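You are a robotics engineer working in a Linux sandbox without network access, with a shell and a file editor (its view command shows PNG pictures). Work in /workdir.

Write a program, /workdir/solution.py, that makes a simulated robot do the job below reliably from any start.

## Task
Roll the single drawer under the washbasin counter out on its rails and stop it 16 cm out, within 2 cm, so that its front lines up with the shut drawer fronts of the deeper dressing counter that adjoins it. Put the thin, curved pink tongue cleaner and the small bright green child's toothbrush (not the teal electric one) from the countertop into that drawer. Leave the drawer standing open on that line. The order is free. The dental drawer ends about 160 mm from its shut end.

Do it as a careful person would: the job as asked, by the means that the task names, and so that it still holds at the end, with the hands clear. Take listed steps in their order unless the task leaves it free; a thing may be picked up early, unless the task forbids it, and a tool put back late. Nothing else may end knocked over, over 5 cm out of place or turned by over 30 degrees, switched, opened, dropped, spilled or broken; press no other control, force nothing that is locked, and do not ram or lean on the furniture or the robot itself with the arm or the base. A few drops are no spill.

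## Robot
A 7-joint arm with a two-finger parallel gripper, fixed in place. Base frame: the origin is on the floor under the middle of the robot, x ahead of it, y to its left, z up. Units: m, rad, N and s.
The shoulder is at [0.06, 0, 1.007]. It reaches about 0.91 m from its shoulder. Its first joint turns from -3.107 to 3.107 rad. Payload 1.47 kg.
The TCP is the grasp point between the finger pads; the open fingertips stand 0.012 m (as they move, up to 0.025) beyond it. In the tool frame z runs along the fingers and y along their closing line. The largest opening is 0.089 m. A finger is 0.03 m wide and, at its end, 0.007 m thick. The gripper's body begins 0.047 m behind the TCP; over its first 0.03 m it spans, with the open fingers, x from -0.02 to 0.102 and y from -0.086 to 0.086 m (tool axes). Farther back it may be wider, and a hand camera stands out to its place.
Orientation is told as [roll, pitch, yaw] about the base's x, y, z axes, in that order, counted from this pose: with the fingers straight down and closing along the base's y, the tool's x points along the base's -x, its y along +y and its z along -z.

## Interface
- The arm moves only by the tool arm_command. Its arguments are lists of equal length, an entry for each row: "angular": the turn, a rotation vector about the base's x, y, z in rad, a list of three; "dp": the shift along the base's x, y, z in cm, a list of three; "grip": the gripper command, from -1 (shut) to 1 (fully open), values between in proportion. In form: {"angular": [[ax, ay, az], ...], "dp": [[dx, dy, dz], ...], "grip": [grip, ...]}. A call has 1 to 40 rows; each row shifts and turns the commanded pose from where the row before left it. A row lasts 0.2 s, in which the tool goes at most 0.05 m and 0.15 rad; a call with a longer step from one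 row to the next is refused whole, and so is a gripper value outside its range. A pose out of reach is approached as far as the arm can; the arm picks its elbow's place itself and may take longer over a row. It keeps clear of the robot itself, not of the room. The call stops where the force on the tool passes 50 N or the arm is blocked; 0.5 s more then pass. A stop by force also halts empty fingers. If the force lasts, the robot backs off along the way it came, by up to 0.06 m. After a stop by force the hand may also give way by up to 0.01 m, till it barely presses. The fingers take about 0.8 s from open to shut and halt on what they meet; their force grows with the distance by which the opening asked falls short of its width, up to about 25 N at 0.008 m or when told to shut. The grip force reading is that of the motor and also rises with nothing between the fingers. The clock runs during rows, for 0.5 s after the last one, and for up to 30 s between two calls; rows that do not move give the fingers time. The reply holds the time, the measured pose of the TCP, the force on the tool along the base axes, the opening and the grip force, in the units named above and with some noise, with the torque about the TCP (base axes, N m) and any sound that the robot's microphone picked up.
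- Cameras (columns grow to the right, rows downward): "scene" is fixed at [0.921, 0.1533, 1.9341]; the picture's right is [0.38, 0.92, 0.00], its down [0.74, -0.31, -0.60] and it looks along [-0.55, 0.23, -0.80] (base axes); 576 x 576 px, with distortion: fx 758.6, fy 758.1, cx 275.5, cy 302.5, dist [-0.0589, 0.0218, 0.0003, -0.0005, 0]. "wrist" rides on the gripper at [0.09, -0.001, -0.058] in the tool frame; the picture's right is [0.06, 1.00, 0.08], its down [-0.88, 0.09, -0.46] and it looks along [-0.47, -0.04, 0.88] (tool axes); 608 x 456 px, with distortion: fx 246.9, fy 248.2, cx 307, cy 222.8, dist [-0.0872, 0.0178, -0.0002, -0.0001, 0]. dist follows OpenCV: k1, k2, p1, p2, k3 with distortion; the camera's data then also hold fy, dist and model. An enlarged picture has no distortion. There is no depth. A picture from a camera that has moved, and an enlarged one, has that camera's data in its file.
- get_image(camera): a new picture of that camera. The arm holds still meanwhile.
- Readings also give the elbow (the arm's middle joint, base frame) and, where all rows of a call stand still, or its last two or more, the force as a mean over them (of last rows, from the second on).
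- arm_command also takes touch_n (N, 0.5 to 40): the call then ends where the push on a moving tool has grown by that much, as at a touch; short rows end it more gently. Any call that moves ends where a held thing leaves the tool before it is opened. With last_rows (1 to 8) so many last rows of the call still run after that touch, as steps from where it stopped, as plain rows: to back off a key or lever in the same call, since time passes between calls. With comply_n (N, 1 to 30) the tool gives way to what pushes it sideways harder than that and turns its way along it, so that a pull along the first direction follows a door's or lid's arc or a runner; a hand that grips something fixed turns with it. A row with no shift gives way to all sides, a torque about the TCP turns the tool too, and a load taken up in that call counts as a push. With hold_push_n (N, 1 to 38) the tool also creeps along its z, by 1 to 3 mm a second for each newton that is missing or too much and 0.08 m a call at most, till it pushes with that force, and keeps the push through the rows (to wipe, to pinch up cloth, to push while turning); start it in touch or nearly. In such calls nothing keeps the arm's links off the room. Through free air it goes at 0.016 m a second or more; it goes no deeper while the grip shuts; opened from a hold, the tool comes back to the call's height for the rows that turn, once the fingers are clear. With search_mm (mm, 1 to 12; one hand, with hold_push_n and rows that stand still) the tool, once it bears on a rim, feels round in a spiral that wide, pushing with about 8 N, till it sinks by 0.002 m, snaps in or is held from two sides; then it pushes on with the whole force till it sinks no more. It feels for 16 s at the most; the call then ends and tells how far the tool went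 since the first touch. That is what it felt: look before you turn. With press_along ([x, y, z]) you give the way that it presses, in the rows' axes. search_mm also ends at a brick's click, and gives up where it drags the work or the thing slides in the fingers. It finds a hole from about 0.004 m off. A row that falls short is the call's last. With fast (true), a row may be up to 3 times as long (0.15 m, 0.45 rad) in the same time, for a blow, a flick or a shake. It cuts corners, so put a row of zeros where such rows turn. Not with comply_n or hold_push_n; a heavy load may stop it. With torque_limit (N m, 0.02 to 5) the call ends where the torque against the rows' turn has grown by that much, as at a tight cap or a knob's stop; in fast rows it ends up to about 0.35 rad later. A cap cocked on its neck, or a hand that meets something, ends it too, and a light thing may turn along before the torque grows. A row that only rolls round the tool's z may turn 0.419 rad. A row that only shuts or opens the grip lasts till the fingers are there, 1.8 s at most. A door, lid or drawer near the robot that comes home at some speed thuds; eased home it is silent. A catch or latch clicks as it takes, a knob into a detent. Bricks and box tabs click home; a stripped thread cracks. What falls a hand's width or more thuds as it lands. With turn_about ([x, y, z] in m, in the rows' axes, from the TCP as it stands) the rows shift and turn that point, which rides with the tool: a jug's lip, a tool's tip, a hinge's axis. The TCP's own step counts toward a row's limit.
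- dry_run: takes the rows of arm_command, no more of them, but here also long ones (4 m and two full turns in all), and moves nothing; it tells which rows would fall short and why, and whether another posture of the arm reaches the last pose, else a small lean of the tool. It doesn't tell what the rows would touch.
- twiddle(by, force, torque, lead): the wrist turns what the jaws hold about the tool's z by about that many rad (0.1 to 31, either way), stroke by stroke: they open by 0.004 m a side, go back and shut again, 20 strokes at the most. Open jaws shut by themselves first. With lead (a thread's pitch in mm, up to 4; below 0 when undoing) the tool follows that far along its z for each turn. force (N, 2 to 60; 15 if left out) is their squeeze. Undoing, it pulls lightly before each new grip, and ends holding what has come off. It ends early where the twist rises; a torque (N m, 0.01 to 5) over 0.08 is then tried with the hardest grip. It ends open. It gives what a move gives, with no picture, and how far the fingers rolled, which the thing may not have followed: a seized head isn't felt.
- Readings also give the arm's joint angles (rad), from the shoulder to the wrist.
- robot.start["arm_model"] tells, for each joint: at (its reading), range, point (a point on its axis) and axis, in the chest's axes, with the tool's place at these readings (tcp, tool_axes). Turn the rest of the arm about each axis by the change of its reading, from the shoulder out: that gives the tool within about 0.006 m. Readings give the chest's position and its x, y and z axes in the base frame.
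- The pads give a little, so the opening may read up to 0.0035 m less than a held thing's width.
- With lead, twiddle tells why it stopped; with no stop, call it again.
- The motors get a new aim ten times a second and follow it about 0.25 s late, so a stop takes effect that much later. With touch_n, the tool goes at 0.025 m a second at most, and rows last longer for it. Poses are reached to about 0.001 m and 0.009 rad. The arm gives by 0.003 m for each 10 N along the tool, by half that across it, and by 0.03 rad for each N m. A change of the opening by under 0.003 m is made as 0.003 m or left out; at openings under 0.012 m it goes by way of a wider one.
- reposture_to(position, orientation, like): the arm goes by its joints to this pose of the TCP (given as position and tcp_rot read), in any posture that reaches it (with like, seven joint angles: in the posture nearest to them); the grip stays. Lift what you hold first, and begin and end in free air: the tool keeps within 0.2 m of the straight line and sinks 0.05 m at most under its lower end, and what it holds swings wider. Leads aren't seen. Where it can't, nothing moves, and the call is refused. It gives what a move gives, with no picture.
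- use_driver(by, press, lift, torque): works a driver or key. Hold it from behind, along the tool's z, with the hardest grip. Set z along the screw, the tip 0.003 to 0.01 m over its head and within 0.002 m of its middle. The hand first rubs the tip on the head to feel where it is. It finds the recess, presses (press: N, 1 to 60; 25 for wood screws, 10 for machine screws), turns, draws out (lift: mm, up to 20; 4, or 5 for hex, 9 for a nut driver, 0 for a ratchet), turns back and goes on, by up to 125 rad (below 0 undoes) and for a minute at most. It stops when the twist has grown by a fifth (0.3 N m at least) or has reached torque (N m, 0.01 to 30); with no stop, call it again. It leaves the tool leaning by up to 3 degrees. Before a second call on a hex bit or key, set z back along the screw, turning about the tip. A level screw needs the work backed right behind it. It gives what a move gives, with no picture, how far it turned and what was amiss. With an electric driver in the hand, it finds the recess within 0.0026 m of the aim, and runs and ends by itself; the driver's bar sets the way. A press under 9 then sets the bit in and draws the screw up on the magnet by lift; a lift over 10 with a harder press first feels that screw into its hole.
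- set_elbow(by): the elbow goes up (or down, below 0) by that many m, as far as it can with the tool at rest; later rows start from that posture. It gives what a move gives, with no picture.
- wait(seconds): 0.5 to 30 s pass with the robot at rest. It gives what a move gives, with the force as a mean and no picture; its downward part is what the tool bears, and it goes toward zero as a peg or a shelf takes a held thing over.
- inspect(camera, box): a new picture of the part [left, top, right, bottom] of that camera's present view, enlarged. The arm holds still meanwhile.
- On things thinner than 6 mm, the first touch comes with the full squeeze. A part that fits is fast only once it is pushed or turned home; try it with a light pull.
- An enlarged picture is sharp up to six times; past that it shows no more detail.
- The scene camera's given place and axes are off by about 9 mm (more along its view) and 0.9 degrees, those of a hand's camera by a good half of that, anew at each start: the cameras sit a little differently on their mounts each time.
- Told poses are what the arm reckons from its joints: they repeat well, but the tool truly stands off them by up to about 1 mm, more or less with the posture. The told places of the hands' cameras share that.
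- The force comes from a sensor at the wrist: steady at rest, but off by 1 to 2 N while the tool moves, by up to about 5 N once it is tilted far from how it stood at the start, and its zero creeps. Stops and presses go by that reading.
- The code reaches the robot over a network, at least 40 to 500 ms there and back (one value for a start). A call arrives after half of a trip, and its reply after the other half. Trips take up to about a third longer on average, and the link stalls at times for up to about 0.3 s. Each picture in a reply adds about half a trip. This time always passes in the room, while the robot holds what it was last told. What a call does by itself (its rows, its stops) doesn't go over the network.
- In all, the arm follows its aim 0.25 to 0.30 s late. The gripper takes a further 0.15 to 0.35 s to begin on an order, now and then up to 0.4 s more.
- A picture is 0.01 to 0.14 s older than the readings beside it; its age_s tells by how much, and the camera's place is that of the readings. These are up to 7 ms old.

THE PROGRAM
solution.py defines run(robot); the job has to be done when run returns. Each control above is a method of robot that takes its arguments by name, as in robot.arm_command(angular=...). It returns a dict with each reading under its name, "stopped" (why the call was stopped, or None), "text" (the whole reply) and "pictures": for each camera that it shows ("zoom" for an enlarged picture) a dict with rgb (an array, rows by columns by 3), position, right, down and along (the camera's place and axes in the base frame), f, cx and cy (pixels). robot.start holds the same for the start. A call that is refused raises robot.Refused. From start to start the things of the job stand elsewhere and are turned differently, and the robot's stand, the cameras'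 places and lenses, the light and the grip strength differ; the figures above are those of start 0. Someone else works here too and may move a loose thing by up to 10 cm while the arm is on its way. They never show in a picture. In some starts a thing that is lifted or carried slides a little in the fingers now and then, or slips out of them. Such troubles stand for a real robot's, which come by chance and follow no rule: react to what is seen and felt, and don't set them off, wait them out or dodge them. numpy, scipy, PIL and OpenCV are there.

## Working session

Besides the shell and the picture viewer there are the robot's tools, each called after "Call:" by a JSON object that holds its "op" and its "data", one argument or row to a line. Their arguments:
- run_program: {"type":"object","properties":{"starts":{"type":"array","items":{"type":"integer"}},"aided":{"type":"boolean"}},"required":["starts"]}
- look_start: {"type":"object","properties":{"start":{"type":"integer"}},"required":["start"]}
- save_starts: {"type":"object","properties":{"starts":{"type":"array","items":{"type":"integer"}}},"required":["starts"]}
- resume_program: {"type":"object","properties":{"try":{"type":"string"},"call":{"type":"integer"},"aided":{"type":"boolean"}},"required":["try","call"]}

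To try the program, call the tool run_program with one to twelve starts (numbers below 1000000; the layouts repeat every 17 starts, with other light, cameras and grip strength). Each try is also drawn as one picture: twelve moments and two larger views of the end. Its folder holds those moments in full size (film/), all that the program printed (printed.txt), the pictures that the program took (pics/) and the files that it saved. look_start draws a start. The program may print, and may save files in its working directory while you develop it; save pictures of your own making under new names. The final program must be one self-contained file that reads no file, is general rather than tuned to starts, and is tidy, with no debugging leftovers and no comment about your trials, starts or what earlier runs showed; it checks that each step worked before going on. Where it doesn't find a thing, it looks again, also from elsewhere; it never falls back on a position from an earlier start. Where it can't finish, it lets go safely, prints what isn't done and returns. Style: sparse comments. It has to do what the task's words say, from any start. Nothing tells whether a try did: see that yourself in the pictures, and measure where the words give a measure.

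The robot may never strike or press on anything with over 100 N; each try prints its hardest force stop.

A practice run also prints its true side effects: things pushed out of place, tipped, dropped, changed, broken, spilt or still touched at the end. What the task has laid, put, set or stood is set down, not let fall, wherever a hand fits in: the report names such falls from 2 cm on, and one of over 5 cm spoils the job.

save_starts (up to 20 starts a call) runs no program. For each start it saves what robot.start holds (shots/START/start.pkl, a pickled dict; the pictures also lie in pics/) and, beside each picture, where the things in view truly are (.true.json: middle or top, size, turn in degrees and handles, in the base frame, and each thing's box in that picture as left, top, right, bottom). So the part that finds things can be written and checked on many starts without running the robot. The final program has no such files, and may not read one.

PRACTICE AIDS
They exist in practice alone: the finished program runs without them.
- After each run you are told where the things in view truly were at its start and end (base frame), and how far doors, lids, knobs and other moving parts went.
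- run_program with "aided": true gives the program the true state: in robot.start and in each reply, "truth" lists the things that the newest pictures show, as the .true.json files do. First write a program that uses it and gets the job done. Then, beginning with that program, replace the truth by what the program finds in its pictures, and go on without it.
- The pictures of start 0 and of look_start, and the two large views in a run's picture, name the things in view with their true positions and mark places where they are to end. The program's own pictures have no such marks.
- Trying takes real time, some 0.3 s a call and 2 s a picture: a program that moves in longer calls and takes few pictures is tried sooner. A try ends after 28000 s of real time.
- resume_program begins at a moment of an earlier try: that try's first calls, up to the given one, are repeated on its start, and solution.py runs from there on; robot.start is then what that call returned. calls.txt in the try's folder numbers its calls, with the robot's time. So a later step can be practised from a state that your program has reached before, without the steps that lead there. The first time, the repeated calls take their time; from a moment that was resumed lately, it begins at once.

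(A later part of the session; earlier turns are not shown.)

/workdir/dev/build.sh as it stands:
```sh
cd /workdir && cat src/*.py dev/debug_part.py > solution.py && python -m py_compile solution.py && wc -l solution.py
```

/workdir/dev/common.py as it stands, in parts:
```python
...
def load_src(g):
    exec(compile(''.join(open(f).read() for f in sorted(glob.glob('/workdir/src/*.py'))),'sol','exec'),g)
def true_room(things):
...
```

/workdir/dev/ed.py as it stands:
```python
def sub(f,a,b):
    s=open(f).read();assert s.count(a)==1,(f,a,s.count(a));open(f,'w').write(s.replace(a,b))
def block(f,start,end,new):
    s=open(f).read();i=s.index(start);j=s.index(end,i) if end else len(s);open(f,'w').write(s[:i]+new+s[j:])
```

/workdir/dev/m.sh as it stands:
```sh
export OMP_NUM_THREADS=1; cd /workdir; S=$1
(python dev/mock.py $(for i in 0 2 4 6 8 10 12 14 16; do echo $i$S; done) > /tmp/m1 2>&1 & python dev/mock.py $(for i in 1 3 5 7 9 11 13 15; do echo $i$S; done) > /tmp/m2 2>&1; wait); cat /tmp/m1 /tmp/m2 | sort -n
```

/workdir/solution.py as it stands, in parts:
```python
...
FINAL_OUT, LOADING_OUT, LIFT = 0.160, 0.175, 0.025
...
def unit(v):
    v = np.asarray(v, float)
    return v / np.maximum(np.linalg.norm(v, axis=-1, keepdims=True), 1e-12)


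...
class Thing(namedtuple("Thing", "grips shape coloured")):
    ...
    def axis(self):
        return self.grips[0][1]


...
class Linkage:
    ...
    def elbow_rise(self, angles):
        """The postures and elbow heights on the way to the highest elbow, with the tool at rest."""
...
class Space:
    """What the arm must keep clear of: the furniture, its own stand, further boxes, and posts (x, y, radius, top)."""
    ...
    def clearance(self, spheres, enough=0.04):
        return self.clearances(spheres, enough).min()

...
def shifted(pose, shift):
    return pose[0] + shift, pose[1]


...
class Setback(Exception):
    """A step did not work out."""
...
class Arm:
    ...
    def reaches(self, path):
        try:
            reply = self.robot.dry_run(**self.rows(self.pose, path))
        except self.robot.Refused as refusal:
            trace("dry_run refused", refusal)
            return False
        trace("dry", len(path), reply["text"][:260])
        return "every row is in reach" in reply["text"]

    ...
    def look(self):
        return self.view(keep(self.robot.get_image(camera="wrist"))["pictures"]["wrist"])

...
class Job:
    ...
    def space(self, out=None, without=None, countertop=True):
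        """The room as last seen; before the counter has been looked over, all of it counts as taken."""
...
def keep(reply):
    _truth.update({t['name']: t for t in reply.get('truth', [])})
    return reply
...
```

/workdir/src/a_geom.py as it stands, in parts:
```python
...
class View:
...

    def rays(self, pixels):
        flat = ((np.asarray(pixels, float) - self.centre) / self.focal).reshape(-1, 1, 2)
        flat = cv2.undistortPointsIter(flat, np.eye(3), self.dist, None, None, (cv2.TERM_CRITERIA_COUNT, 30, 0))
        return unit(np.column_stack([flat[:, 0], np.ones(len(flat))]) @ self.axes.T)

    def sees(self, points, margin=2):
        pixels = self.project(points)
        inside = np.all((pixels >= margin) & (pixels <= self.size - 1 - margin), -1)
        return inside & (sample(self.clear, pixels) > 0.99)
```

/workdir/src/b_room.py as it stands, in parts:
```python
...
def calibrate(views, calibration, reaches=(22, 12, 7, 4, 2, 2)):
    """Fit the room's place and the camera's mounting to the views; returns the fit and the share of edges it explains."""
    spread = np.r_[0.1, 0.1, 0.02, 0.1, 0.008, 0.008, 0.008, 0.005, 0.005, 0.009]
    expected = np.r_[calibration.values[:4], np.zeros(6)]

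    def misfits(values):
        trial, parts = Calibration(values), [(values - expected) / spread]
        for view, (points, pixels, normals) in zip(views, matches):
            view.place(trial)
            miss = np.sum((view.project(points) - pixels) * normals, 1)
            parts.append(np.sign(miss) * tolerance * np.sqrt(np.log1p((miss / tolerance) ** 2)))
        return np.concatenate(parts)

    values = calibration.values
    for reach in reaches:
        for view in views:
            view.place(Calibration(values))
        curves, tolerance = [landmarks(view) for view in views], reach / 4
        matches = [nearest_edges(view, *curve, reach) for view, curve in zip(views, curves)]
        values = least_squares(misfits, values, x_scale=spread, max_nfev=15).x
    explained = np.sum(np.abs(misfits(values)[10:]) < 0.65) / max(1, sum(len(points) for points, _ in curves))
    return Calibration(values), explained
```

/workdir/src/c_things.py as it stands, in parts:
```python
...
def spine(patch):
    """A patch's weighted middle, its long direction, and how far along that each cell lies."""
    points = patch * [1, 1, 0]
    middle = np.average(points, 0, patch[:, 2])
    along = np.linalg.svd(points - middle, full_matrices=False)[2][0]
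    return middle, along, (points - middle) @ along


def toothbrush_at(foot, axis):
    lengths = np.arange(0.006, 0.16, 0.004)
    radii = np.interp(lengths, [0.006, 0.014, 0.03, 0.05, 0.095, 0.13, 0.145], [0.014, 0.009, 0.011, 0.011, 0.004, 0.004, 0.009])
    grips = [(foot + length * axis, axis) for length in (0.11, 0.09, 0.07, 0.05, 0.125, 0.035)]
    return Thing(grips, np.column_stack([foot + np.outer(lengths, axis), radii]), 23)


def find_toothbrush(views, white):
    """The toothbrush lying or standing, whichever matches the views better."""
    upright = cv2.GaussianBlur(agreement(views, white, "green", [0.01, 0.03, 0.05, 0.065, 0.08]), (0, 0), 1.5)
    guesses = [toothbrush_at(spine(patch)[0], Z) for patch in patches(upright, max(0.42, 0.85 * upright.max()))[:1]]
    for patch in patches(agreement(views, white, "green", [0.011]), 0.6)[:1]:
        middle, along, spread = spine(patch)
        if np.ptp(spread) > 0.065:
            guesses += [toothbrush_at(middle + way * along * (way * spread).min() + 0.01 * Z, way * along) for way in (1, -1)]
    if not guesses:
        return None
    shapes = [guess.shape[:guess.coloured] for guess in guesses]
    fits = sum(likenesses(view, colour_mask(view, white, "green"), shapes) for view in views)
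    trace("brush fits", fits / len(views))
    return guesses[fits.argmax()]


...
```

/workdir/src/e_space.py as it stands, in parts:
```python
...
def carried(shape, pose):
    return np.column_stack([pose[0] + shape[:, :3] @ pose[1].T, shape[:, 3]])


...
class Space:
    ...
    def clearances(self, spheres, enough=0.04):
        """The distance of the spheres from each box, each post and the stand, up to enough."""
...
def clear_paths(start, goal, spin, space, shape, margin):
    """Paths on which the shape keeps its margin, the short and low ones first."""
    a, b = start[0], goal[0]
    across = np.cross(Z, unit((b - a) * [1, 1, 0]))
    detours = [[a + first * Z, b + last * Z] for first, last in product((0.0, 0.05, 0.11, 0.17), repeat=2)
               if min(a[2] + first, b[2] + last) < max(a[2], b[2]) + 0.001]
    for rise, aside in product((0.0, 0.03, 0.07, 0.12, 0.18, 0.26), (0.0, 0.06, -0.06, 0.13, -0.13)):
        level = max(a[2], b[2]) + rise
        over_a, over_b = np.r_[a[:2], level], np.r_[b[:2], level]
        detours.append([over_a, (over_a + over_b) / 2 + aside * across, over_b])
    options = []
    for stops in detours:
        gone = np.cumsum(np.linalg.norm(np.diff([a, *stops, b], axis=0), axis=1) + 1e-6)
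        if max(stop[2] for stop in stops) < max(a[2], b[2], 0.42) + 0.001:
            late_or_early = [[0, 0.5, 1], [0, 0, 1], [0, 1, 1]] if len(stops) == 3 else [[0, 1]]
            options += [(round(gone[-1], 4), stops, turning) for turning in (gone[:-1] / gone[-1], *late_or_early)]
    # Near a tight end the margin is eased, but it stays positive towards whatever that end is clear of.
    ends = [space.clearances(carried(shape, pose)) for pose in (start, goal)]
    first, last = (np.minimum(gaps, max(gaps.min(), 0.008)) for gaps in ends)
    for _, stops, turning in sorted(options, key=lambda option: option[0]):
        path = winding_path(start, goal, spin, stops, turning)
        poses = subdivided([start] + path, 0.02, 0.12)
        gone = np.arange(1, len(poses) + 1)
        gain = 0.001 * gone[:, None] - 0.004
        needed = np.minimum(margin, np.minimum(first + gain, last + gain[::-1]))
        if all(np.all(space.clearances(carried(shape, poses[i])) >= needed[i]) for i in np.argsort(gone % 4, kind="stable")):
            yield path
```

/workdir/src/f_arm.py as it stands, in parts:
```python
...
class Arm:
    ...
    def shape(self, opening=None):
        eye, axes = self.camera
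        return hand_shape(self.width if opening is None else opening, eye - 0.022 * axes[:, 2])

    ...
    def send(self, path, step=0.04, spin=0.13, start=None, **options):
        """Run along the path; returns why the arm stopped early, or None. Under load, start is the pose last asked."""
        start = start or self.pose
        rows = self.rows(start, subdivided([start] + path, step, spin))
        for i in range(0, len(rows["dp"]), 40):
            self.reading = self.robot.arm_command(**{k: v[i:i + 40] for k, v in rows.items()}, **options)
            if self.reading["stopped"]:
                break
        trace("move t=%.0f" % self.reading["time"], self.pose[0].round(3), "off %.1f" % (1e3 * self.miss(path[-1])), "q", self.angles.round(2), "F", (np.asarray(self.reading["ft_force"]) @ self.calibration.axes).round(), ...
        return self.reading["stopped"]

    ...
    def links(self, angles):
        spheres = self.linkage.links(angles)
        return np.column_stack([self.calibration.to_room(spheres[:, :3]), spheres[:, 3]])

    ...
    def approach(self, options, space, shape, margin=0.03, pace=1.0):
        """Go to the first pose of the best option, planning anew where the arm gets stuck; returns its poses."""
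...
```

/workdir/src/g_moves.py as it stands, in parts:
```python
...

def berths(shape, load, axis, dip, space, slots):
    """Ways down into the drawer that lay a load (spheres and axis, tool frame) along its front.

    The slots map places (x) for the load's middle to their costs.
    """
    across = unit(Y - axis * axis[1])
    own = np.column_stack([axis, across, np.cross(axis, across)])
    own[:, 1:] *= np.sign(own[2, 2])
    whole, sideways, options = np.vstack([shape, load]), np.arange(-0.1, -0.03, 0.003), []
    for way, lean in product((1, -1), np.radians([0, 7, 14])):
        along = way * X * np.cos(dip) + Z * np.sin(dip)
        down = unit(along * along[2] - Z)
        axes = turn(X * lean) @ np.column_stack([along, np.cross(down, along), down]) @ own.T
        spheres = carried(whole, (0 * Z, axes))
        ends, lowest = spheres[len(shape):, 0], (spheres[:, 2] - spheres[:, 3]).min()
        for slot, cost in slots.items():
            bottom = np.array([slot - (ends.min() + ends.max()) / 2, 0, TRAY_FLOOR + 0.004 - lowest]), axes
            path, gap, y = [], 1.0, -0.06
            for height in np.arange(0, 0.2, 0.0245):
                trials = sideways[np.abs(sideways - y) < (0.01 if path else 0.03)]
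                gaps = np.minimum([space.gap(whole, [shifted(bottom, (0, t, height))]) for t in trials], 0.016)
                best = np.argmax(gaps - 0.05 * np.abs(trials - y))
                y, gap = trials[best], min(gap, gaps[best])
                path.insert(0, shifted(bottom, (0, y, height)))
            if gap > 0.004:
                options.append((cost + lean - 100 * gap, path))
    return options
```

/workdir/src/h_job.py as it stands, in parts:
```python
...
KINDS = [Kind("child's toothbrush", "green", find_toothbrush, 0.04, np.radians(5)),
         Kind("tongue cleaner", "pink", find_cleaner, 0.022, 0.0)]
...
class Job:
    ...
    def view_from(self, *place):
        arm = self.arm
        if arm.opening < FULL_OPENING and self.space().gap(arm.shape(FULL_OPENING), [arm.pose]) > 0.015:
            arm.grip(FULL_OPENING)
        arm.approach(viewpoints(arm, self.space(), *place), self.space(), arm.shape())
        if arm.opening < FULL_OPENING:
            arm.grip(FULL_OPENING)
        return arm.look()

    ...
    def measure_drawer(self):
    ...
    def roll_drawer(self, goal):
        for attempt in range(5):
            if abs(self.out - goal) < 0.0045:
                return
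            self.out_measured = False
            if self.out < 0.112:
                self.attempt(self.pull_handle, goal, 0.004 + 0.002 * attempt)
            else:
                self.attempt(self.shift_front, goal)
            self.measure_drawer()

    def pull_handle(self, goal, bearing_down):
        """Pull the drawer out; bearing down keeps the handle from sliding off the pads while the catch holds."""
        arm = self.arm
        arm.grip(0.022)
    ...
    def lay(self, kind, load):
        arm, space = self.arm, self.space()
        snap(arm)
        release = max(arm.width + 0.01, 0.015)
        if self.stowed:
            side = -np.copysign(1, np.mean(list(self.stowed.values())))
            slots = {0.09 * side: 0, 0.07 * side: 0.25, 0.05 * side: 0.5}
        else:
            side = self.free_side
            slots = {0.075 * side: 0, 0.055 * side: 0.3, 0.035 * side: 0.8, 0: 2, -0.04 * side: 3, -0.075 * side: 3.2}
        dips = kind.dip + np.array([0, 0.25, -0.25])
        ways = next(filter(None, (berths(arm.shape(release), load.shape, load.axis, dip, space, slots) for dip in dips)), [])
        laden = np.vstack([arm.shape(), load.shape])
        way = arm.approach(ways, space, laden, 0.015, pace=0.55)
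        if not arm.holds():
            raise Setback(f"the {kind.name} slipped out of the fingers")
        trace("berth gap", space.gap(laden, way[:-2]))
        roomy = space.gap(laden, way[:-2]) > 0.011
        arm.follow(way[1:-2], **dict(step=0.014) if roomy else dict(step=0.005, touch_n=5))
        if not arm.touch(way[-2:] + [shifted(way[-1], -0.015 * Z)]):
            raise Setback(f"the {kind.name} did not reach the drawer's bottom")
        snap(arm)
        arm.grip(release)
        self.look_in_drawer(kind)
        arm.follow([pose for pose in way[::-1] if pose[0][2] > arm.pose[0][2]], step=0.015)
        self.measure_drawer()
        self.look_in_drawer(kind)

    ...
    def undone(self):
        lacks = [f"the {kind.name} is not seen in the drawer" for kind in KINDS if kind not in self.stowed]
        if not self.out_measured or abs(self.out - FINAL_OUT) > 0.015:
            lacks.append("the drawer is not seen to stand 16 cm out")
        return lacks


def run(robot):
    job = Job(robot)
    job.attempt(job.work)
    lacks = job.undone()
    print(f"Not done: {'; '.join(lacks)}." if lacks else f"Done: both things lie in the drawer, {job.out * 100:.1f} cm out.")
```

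Call:
{"op": "run_program", "data": {
  "starts": [41,47,50],
  "aided": true
}}

```text
start 41: the program ran to its end; ended at 225 s after 123 calls; force stops 0; side effects: none; picture: runs/023_start41/film.png
truly, at the start (base frame, m): dental drawer middle [0.454, 0.598, 0.659], slid to 0.0 (shut 0.0, open 0.374); tongue cleaner middle [0.27, 0.597, 0.805], turned -153.0 degrees; child toothbrush middle [0.49, 0.692, 0.882], turned 134.0 degrees; toothbrush head middle [0.323, 0.731, 0.983], turned -6.0 degrees; rinsing cup middle [0.375, 0.615, 0.844], turned 43.0 degrees; teal toothbrush button middle [0.322, 0.718, 0.915], slid to -0.0 (shut 0.0, open 0.002); electric toothbrush middle [0.323, 0.731, 0.872], turned -6.0 degrees; sponge middle [0.56, 0.504, 0.815]; green hand soap pump middle [0.189, 0.88, 0.989], slid to -0.0 (shut 0.0, open 0.013)
truly, at the end (base frame, m): dental drawer middle [0.437, 0.439, 0.659], slid to 0.16 (shut 0.0, open 0.374); tongue cleaner middle [0.518, 0.383, 0.649], turned -103.0 degrees; dental drawer inside top [0.443, 0.499, 0.63], turned -6.0 degrees; child toothbrush middle [0.354, 0.39, 0.65], turned 175.0 degrees; sponge middle [0.56, 0.504, 0.815]; rinsing cup middle [0.375, 0.615, 0.844], turned 43.0 degrees; toothpaste tube middle [0.455, 0.388, 0.645], turned -5.0 degrees; toothbrush middle [0.375, 0.397, 0.638], turned -9.0 degrees; toothbrush middle [0.409, 0.393, 0.638], turned -4.0 degrees; toothbrush middle [0.343, 0.4, 0.638], turned -8.0 degrees; fourth floss lid middle [0.374, 0.516, 0.669], turned to -0.0 degrees (shut 0.0, open 120.0); fifth floss lid middle [0.448, 0.507, 0.669], turned to -0.0 degrees (shut 0.0, open 120.0); toothbrush middle [0.31, 0.404, 0.638], turned -9.0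 degrees; whitening paste tube middle [0.514, 0.384, 0.645], turned -6.0 degrees; toothbrush middle [0.276, 0.408, 0.638], turned -8.0 degrees; third floss lid middle [0.303, 0.523, 0.669], turned to -0.0 degrees (shut 0.0, open 120.0)
truly, parts that move: dental drawer slides from 0 (shut) to 374 (open) mm: 0 at the start, 0 to 176.1 on the way, 160 at the end; teal toothbrush button slides from 0 (shut) to 2 (open) mm: -0 at the start, -0 to -0 on the way, -0 at the end; green hand soap pump slides from 0 (shut) to 13 (open) mm: -0 at the start, -0 to -0 on the way, -0 at the end; outlet test button slides from 0 (shut) to 2 (open) mm: -0 at the start, -0 to -0 on the way, -0 at the end; outlet reset button slides from 0 (shut) to 2 (open) mm: -0 at the start, -0 to -0 on the way, -0 at the end; basin cold tap turns from 0 (shut) to 120 (open) degrees: 0 at the start, 0 to 0 on the way, 0 at the end; drain lift rod slides from 0 (shut) to 22 (open) mm: -0 at the start, -0 to -0 on the way, -0 at the end; facial steamer switch turns from -11 (shut) to 11 (open) degrees: -11 at the start, -11 to -11 on the way, -11 at the end
Done: both things lie in the drawer, 16.1 cm out.

start 47: the program ran to its end; ended at 253 s after 137 calls; force stops 0; side effects: none; picture: runs/023_start47/film.png
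truly, at the start (base frame, m): dental drawer middle [0.555, 0.514, 0.662], slid to 0.0 (shut 0.0, open 0.374); tongue cleaner middle [0.403, 0.619, 0.807], turned 172.0 degrees; child toothbrush middle [0.655, 0.342, 0.884], turned 37.0 degrees
truly, at the end (base frame, m): dental drawer middle [0.449, 0.394, 0.662], slid to 0.16 (shut 0.0, open 0.374); tongue cleaner middle [0.484, 0.294, 0.64], turned 104.0 degrees; child toothbrush middle [0.344, 0.394, 0.651], turned 50.0 degrees; sponge middle [0.588, 0.377, 0.817]; rinsing cup middle [0.528, 0.563, 0.845], turned -100.0 degrees; toothbrush middle [0.375, 0.394, 0.641], turned -43.0 degrees; toothpaste tube middle [0.435, 0.342, 0.646], turned -39.0 degrees; toothbrush middle [0.401, 0.372, 0.641], turned -39.0 degrees; toothbrush middle [0.351, 0.415, 0.641], turned -43.0 degrees; toothbrush middle [0.325, 0.438, 0.641], turned -43.0 degrees; whitening paste tube middle [0.478, 0.3, 0.646], turned -41.0 degrees; toothbrush middle [0.3, 0.46, 0.641], turned -43.0 degrees; denture cream tube middle [0.512, 0.247, 0.646], turned -41.0 degrees; toothbrush head middle [0.523, 0.699, 0.986], turned -41.0 degrees; electric toothbrush middle [0.523, 0.699, 0.874], turned -41.0 degrees
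truly, parts that move: dental drawer slides from 0 (shut) to 374 (open) mm: 0 at the start, 0 to 173.6 on the way, 160 at the end; green hand soap pump slides from 0 (shut) to 13 (open) mm: -0 at the start, -0 to -0 on the way, -0 at the end; outlet test button slides from 0 (shut) to 2 (open) mm: -0 at the start, -0 to -0 on the way, -0 at the end; outlet reset button slides from 0 (shut) to 2 (open) mm: -0 at the start, -0 to -0 on the way, -0 at the end; basin cold tap turns from 0 (shut) to 120 (open) degrees: 0 at the start, 0 to 0 on the way, 0 at the end; drain lift rod slides from 0 (shut) to 22 (open) mm: -0 at the start, -0 to -0 on the way, -0 at the end; teal toothbrush button slides from 0 (shut) to 2 (open) mm: -0 at the start, -0 to -0 on the way, -0 at the end; facial steamer switch turns from -11 (shut) to 11 (open) degrees: -11 at the start, -11 to -11 on the way, -11 at the end
Done: both things lie in the drawer, 16.1 cm out.

start 50: the program ran to its end; ended at 245 s after 163 calls; force stops 0; side effects: none; picture: runs/023_start50/film.png
truly, at the start (base frame, m): dental drawer middle [0.359, 0.623, 0.651], slid to 0.0 (shut 0.0, open 0.374); tongue cleaner middle [0.225, 0.749, 0.797], turned 163.0 degrees; child toothbrush middle [0.493, 0.625, 0.874], turned -140.0 degrees; sponge middle [0.371, 0.482, 0.807]; rinsing cup middle [0.399, 0.655, 0.841], turned -54.0 degrees; toothbrush head middle [0.356, 0.81, 0.975], turned -50.0 degrees
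truly, at the end (base frame, m): dental drawer middle [0.237, 0.519, 0.651], slid to 0.1603 (shut 0.0, open 0.374); tongue cleaner middle [0.274, 0.419, 0.636], turned -135.0 degrees; child toothbrush middle [0.128, 0.537, 0.643], turned -52.0 degrees; sponge middle [0.371, 0.482, 0.807]; toothpaste tube middle [0.216, 0.469, 0.637], turned -47.0 degrees; toothbrush middle [0.186, 0.505, 0.63], turned -47.0 degrees; toothbrush middle [0.164, 0.531, 0.63], turned -52.0 degrees; toothbrush middle [0.143, 0.555, 0.63], turned -51.0 degrees; whitening paste tube middle [0.252, 0.422, 0.636], turned -49.0 degrees; toothbrush middle [0.121, 0.581, 0.63], turned -52.0 degrees; toothbrush middle [0.099, 0.607, 0.63], turned -51.0 degrees; rinsing cup middle [0.399, 0.655, 0.841], turned -54.0 degrees; denture cream tube middle [0.277, 0.365, 0.636], turned -49.0 degrees; teal toothbrush button middle [0.345, 0.801, 0.907], slid to -0.0 (shut 0.0, open 0.002); toothbrush head middle [0.356, 0.81, 0.975], turned -50.0 degrees; electric toothbrush middle [0.356, 0.81, 0.864], turned -50.0 degrees
truly, parts that move: dental drawer slides from 0 (shut) to 374 (open) mm: 0 at the start, 0 to 174.9 on the way, 160.3 at the end; teal toothbrush button slides from 0 (shut) to 2 (open) mm: -0 at the start, -0 to -0 on the way, -0 at the end; green hand soap pump slides from 0 (shut) to 13 (open) mm: -0 at the start, -0 to -0 on the way, -0 at the end; facial steamer switch turns from -11 (shut) to 11 (open) degrees: -11 at the start, -11 to -11 on the way, -11 at the end; narrow cupboard door turns from 0 (shut) to 105 (open) degrees: 0 at the start, 0 to 0 on the way, 0 at the end; fourth floss lid turns from 0 (shut) to 120 (open) degrees: -0 at the start, -0 to -0 on the way, -0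 at the end; fifth floss lid turns from 0 (shut) to 120 (open) degrees: -0 at the start, -0 to -0 on the way, -0 at the end; third floss lid turns from 0 (shut) to 120 (open) degrees: -0 at the start, -0 to -0 on the way, -0 at the end
Done: both things lie in the drawer, 16.1 cm out.
```

```bash
cd /workdir && python - <<'EOF'
import sys; sys.path.insert(0,'dev')
from ed import *
sub('src/h_job.py','''        self.measure_drawer()
        for kind in KINDS * 2:
''','''        self.measure_drawer()
        if not self.out_measured:
            raise Setback("the drawer was not recognised")
        for kind in KINDS * 2:
''')
EOF
cat > dev/final.py <<'EOF'
import glob,re,ast
s=''.join(open(f).read() for f in sorted(glob.glob('/workdir/src/*.py')))
s='\n'.join(l for l in s.split('\n') if not re.match(r'\s*(trace|compare|snap|record)\(',l))
s=s.replace('keep(self.robot.get_image(camera="wrist"))','self.robot.get_image(camera="wrist")').replace('Refused as refusal','Refused')
ast.parse(s)
open('/workdir/solution.py','w').write(s)
print(len(s.split('\n')),'lines; longest',max(map(len,s.split('\n'))))
names=re.findall(r'[A-Za-z_]\w*',s)
tree=ast.parse(s)
defs=[n.name for n in ast.walk(tree) if isinstance(n,(ast.FunctionDef,ast.ClassDef))]+[n.id for n in ast.walk(tree) if isinstance(n,ast.Name) and isinstance(n.ctx,ast.Store)]+[a.name for n in ast.walk(tree) if isinstance(n,(ast.Import,ast.ImportFrom)) for a in n.names]
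print('used once:',sorted({d for d in defs if names.count(d)==1}))
for fn in ast.walk(tree):
    if isinstance(fn,ast.FunctionDef):
        st={n.id for n in ast.walk(fn) if isinstance(n,ast.Name) and isinstance(n.ctx,ast.Store)}|{a.arg for a in fn.args.args}
        ld={n.id for n in ast.walk(fn) if isinstance(n,ast.Name) and isinstance(n.ctx,ast.Load)}
        if st-ld-{'_','self'}: print(fn.name,'unused',st-ld-{'_','self'})
EOF
python dev/final.py; python -m pyflakes solution.py 2>&1 | head; grep -n "trace\|snap\|keep(\|truth\|pickle\|open(" solution.py; awk 'length>120{print FILENAME": "FNR": "length}' solution.py; grep -n "#" solution.py
```

```text
1368 lines; longest 129
used once: ['numpy', 'rays', 'run']
find_cleaner unused {'middle', 'along'}
python3.13: No module named pyflakes
solution.py: 237: 122
solution.py: 326: 129
solution.py: 338: 126
solution.py: 700: 125
solution.py: 872: 124
solution.py: 884: 121
solution.py: 969: 123
solution.py: 1109: 123
solution.py: 1240: 121
solution.py: 1265: 125
solution.py: 1283: 125
solution.py: 1367: 125
24:# Furniture measures, room frame, drawer shut.
32:# Zones to stay out of: the dressing counter's things, the bottles and taps at the back, the wall and its cabinet.
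356:            # The rod stands highest off the countertop near the knob, which is at its straighter end.
691:    # Near a tight end the margin is eased, but it stays positive towards whatever that end is clear of.
1086:# Camera places as (eye, target, turn of the hand).
```

```bash
cd /workdir && python - <<'EOF'
import sys; sys.path.insert(0,'dev')
from ed import *
block('src/a_geom.py','    def rays(self','    def sees(self','')
sub('src/c_things.py','''        middle, along, spread = spine(patch)
        if 0.08 <''','''        spread = spine(patch)[2]
        if 0.08 <''')
sub('src/b_room.py','''"""Fit the room's place and the camera's mounting to the views; returns the fit and the share of edges it explains."""''','''"""Fit the room's place and the camera's mounting; returns the fit and the share of edges that it explains."""''')
sub('src/c_things.py','''    radii = np.interp(lengths, [0.006, 0.014, 0.03, 0.05, 0.095, 0.13, 0.145], [0.014, 0.009, 0.011, 0.011, 0.004, 0.004, 0.009])
''','''    radii = np.interp(lengths, [0.006, 0.014, 0.030, 0.050, 0.095, 0.130, 0.145],
                      [0.014, 0.009, 0.011, 0.011, 0.004, 0.004, 0.009])
''')
sub('src/c_things.py','''            guesses += [toothbrush_at(middle + way * along * (way * spread).min() + 0.01 * Z, way * along) for way in (1, -1)]
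''','''            guesses += [toothbrush_at(middle + foot * along + 0.01 * Z, way * along)
                        for foot, way in ((spread.min(), 1), (spread.max(), -1))]
''')
sub('src/e_space.py','''        if all(np.all(space.clearances(carried(shape, poses[i])) >= needed[i]) for i in np.argsort(gone % 4, kind="stable")):
''','''        coarse_first = np.argsort(gone % 4, kind="stable")
        if all(np.all(space.clearances(carried(shape, poses[i])) >= needed[i]) for i in coarse_first):
''')
sub('src/f_arm.py','''"""Run along the path; returns why the arm stopped early, or None. Under load, start is the pose last asked."""''','''"""Run along the path; returns why it ended early, or None. Under load, start is the pose last asked."""''') if False else None
EOF
python dev/final.py; awk 'length>120{print FNR": "$0}' solution.py
```

```text
1366 lines; longest 125
used once: ['numpy', 'run']
870:         """Follow a planned path, slowly where the arm is cramped and bit by bit where its links pass close to something."""
882:         way = takewhile(lambda stage: space.clearance(self.links(stage[0])) > 0.03, self.linkage.elbow_rise(self.angles))
967:     for (pull, rise), roll in product(((0, 0), (0.04, 0), (-0.04, 0.03), (0, 0.07), (0.08, 0.03), (0.14, 0), (0.03, 0.15)),
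1107:         return Space(self.arm.calibration, self.out if out is None else out, boxes, posts + (self.posts or []), countertop)
1238:         """Check from close by that the thing has stayed in place; returns the shift that centres it between the fingers.
1263:         ways = next(filter(None, (berths(arm.shape(release), load.shape, load.axis, dip, space, slots) for dip in dips)), [])
1281:             arm.approach([(0, [shifted(taken, LIFT * Z), taken])], self.space(), np.vstack([arm.shape(), load.shape]), 0.015)
1365:     print(f"Not done: {'; '.join(lacks)}." if lacks else f"Done: both things lie in the drawer, {job.out * 100:.1f} cm out.")
```

```bash
cd /workdir && python - <<'EOF'
import sys; sys.path.insert(0,'dev')
from ed import *
sub('src/f_arm.py','slowly where the arm is cramped and bit by bit where its links pass close to something.','slowly where the arm is cramped and bit by bit where its links have little room.')
sub('src/f_arm.py','''        way = takewhile(lambda stage: space.clearance(self.links(stage[0])) > 0.03, self.linkage.elbow_rise(self.angles))
''','''        stages = self.linkage.elbow_rise(self.angles)
        way = takewhile(lambda stage: space.clearance(self.links(stage[0])) > 0.03, stages)
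''')
sub('src/g_moves.py','''    for (pull, rise), roll in product(((0, 0), (0.04, 0), (-0.04, 0.03), (0, 0.07), (0.08, 0.03), (0.14, 0), (0.03, 0.15)),
                                      (0, 0.5, -0.5, 1.1, -1.1, 2.0, -2.0)):
''','''    offsets = (0, 0), (0.04, 0), (-0.04, 0.03), (0, 0.07), (0.08, 0.03), (0.14, 0), (0.03, 0.15)
    for (pull, rise), roll in product(offsets, (0, 0.5, -0.5, 1.1, -1.1, 2.0, -2.0)):
''')
f='src/h_job.py'
sub(f,'''        return Space(self.arm.calibration, self.out if out is None else out, boxes, posts + (self.posts or []), countertop)
''','''        posts += self.posts or []
        return Space(self.arm.calibration, self.out if out is None else out, boxes, posts, countertop)
''')
sub(f,'returns the shift that centres it between the fingers.','returns the shift that centres the fingers on it.')
sub(f,'''        dips = kind.dip + np.array([0, 0.25, -0.25])
        ways = next(filter(None, (berths(arm.shape(release), load.shape, load.axis, dip, space, slots) for dip in dips)), [])
''','''        dips = kind.dip + np.array([0, 0.25, -0.25])
        ways = next(filter(None, (berths(arm.shape(release), load, dip, space, slots) for dip in dips)), [])
''')
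sub('src/g_moves.py','def berths(shape, load, axis, dip, space, slots):','def berths(shape, load, dip, space, slots):')
sub('src/g_moves.py','that lay a load (spheres and axis, tool frame) along its front.','that lay the load, a thing in the tool frame, along its front.')
sub('src/g_moves.py','''    across = unit(Y - axis * axis[1])
    own = np.column_stack([axis, across, np.cross(axis, across)])
''','''    across = unit(Y - load.axis * load.axis[1])
    own = np.column_stack([load.axis, across, np.cross(load.axis, across)])
''')
sub('src/g_moves.py','np.vstack([shape, load]), np.arange','np.vstack([shape, load.shape]), np.arange')
sub(f,'''        arm = self.arm
        try:
            arm.approach([(0, [shifted(taken, LIFT * Z), taken])], self.space(), np.vstack([arm.shape(), load.shape]), 0.015)
''','''        arm = self.arm
        laden = np.vstack([arm.shape(), load.shape])
        try:
            arm.approach([(0, [shifted(taken, LIFT * Z), taken])], self.space(), laden, 0.015)
''')
sub(f,'''    lacks = job.undone()
    print(f"Not done: {'; '.join(lacks)}." if lacks else f"Done: both things lie in the drawer, {job.out * 100:.1f} cm out.")
''','''    if lacks := job.undone():
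        print(f"Not done: {'; '.join(lacks)}.")
    else:
        print(f"Done: both things lie in the drawer, which stands {job.out * 100:.1f} cm out.")
''')
EOF
bash dev/build.sh; bash dev/m.sh 2>&1 | cut -c1-100 | awk '{print $1,$2}' | tr '\n' ' '; cp solution.py my/last_good.py; python dev/final.py; awk 'length>120{print FNR": "$0}' solution.py; python -c "import solution"; cp solution.py my/final1.py
```

```text
1418 solution.py
0 ok 1 ok 2 ok 3 ok 4 ok 5 ok 6 ok 7 ok 8 ok 9 ok 10 ok 11 ok 12 ok 13 ok 14 ok 15 ok 16 ok 1371 lines; longest 120
used once: ['numpy', 'run']
```

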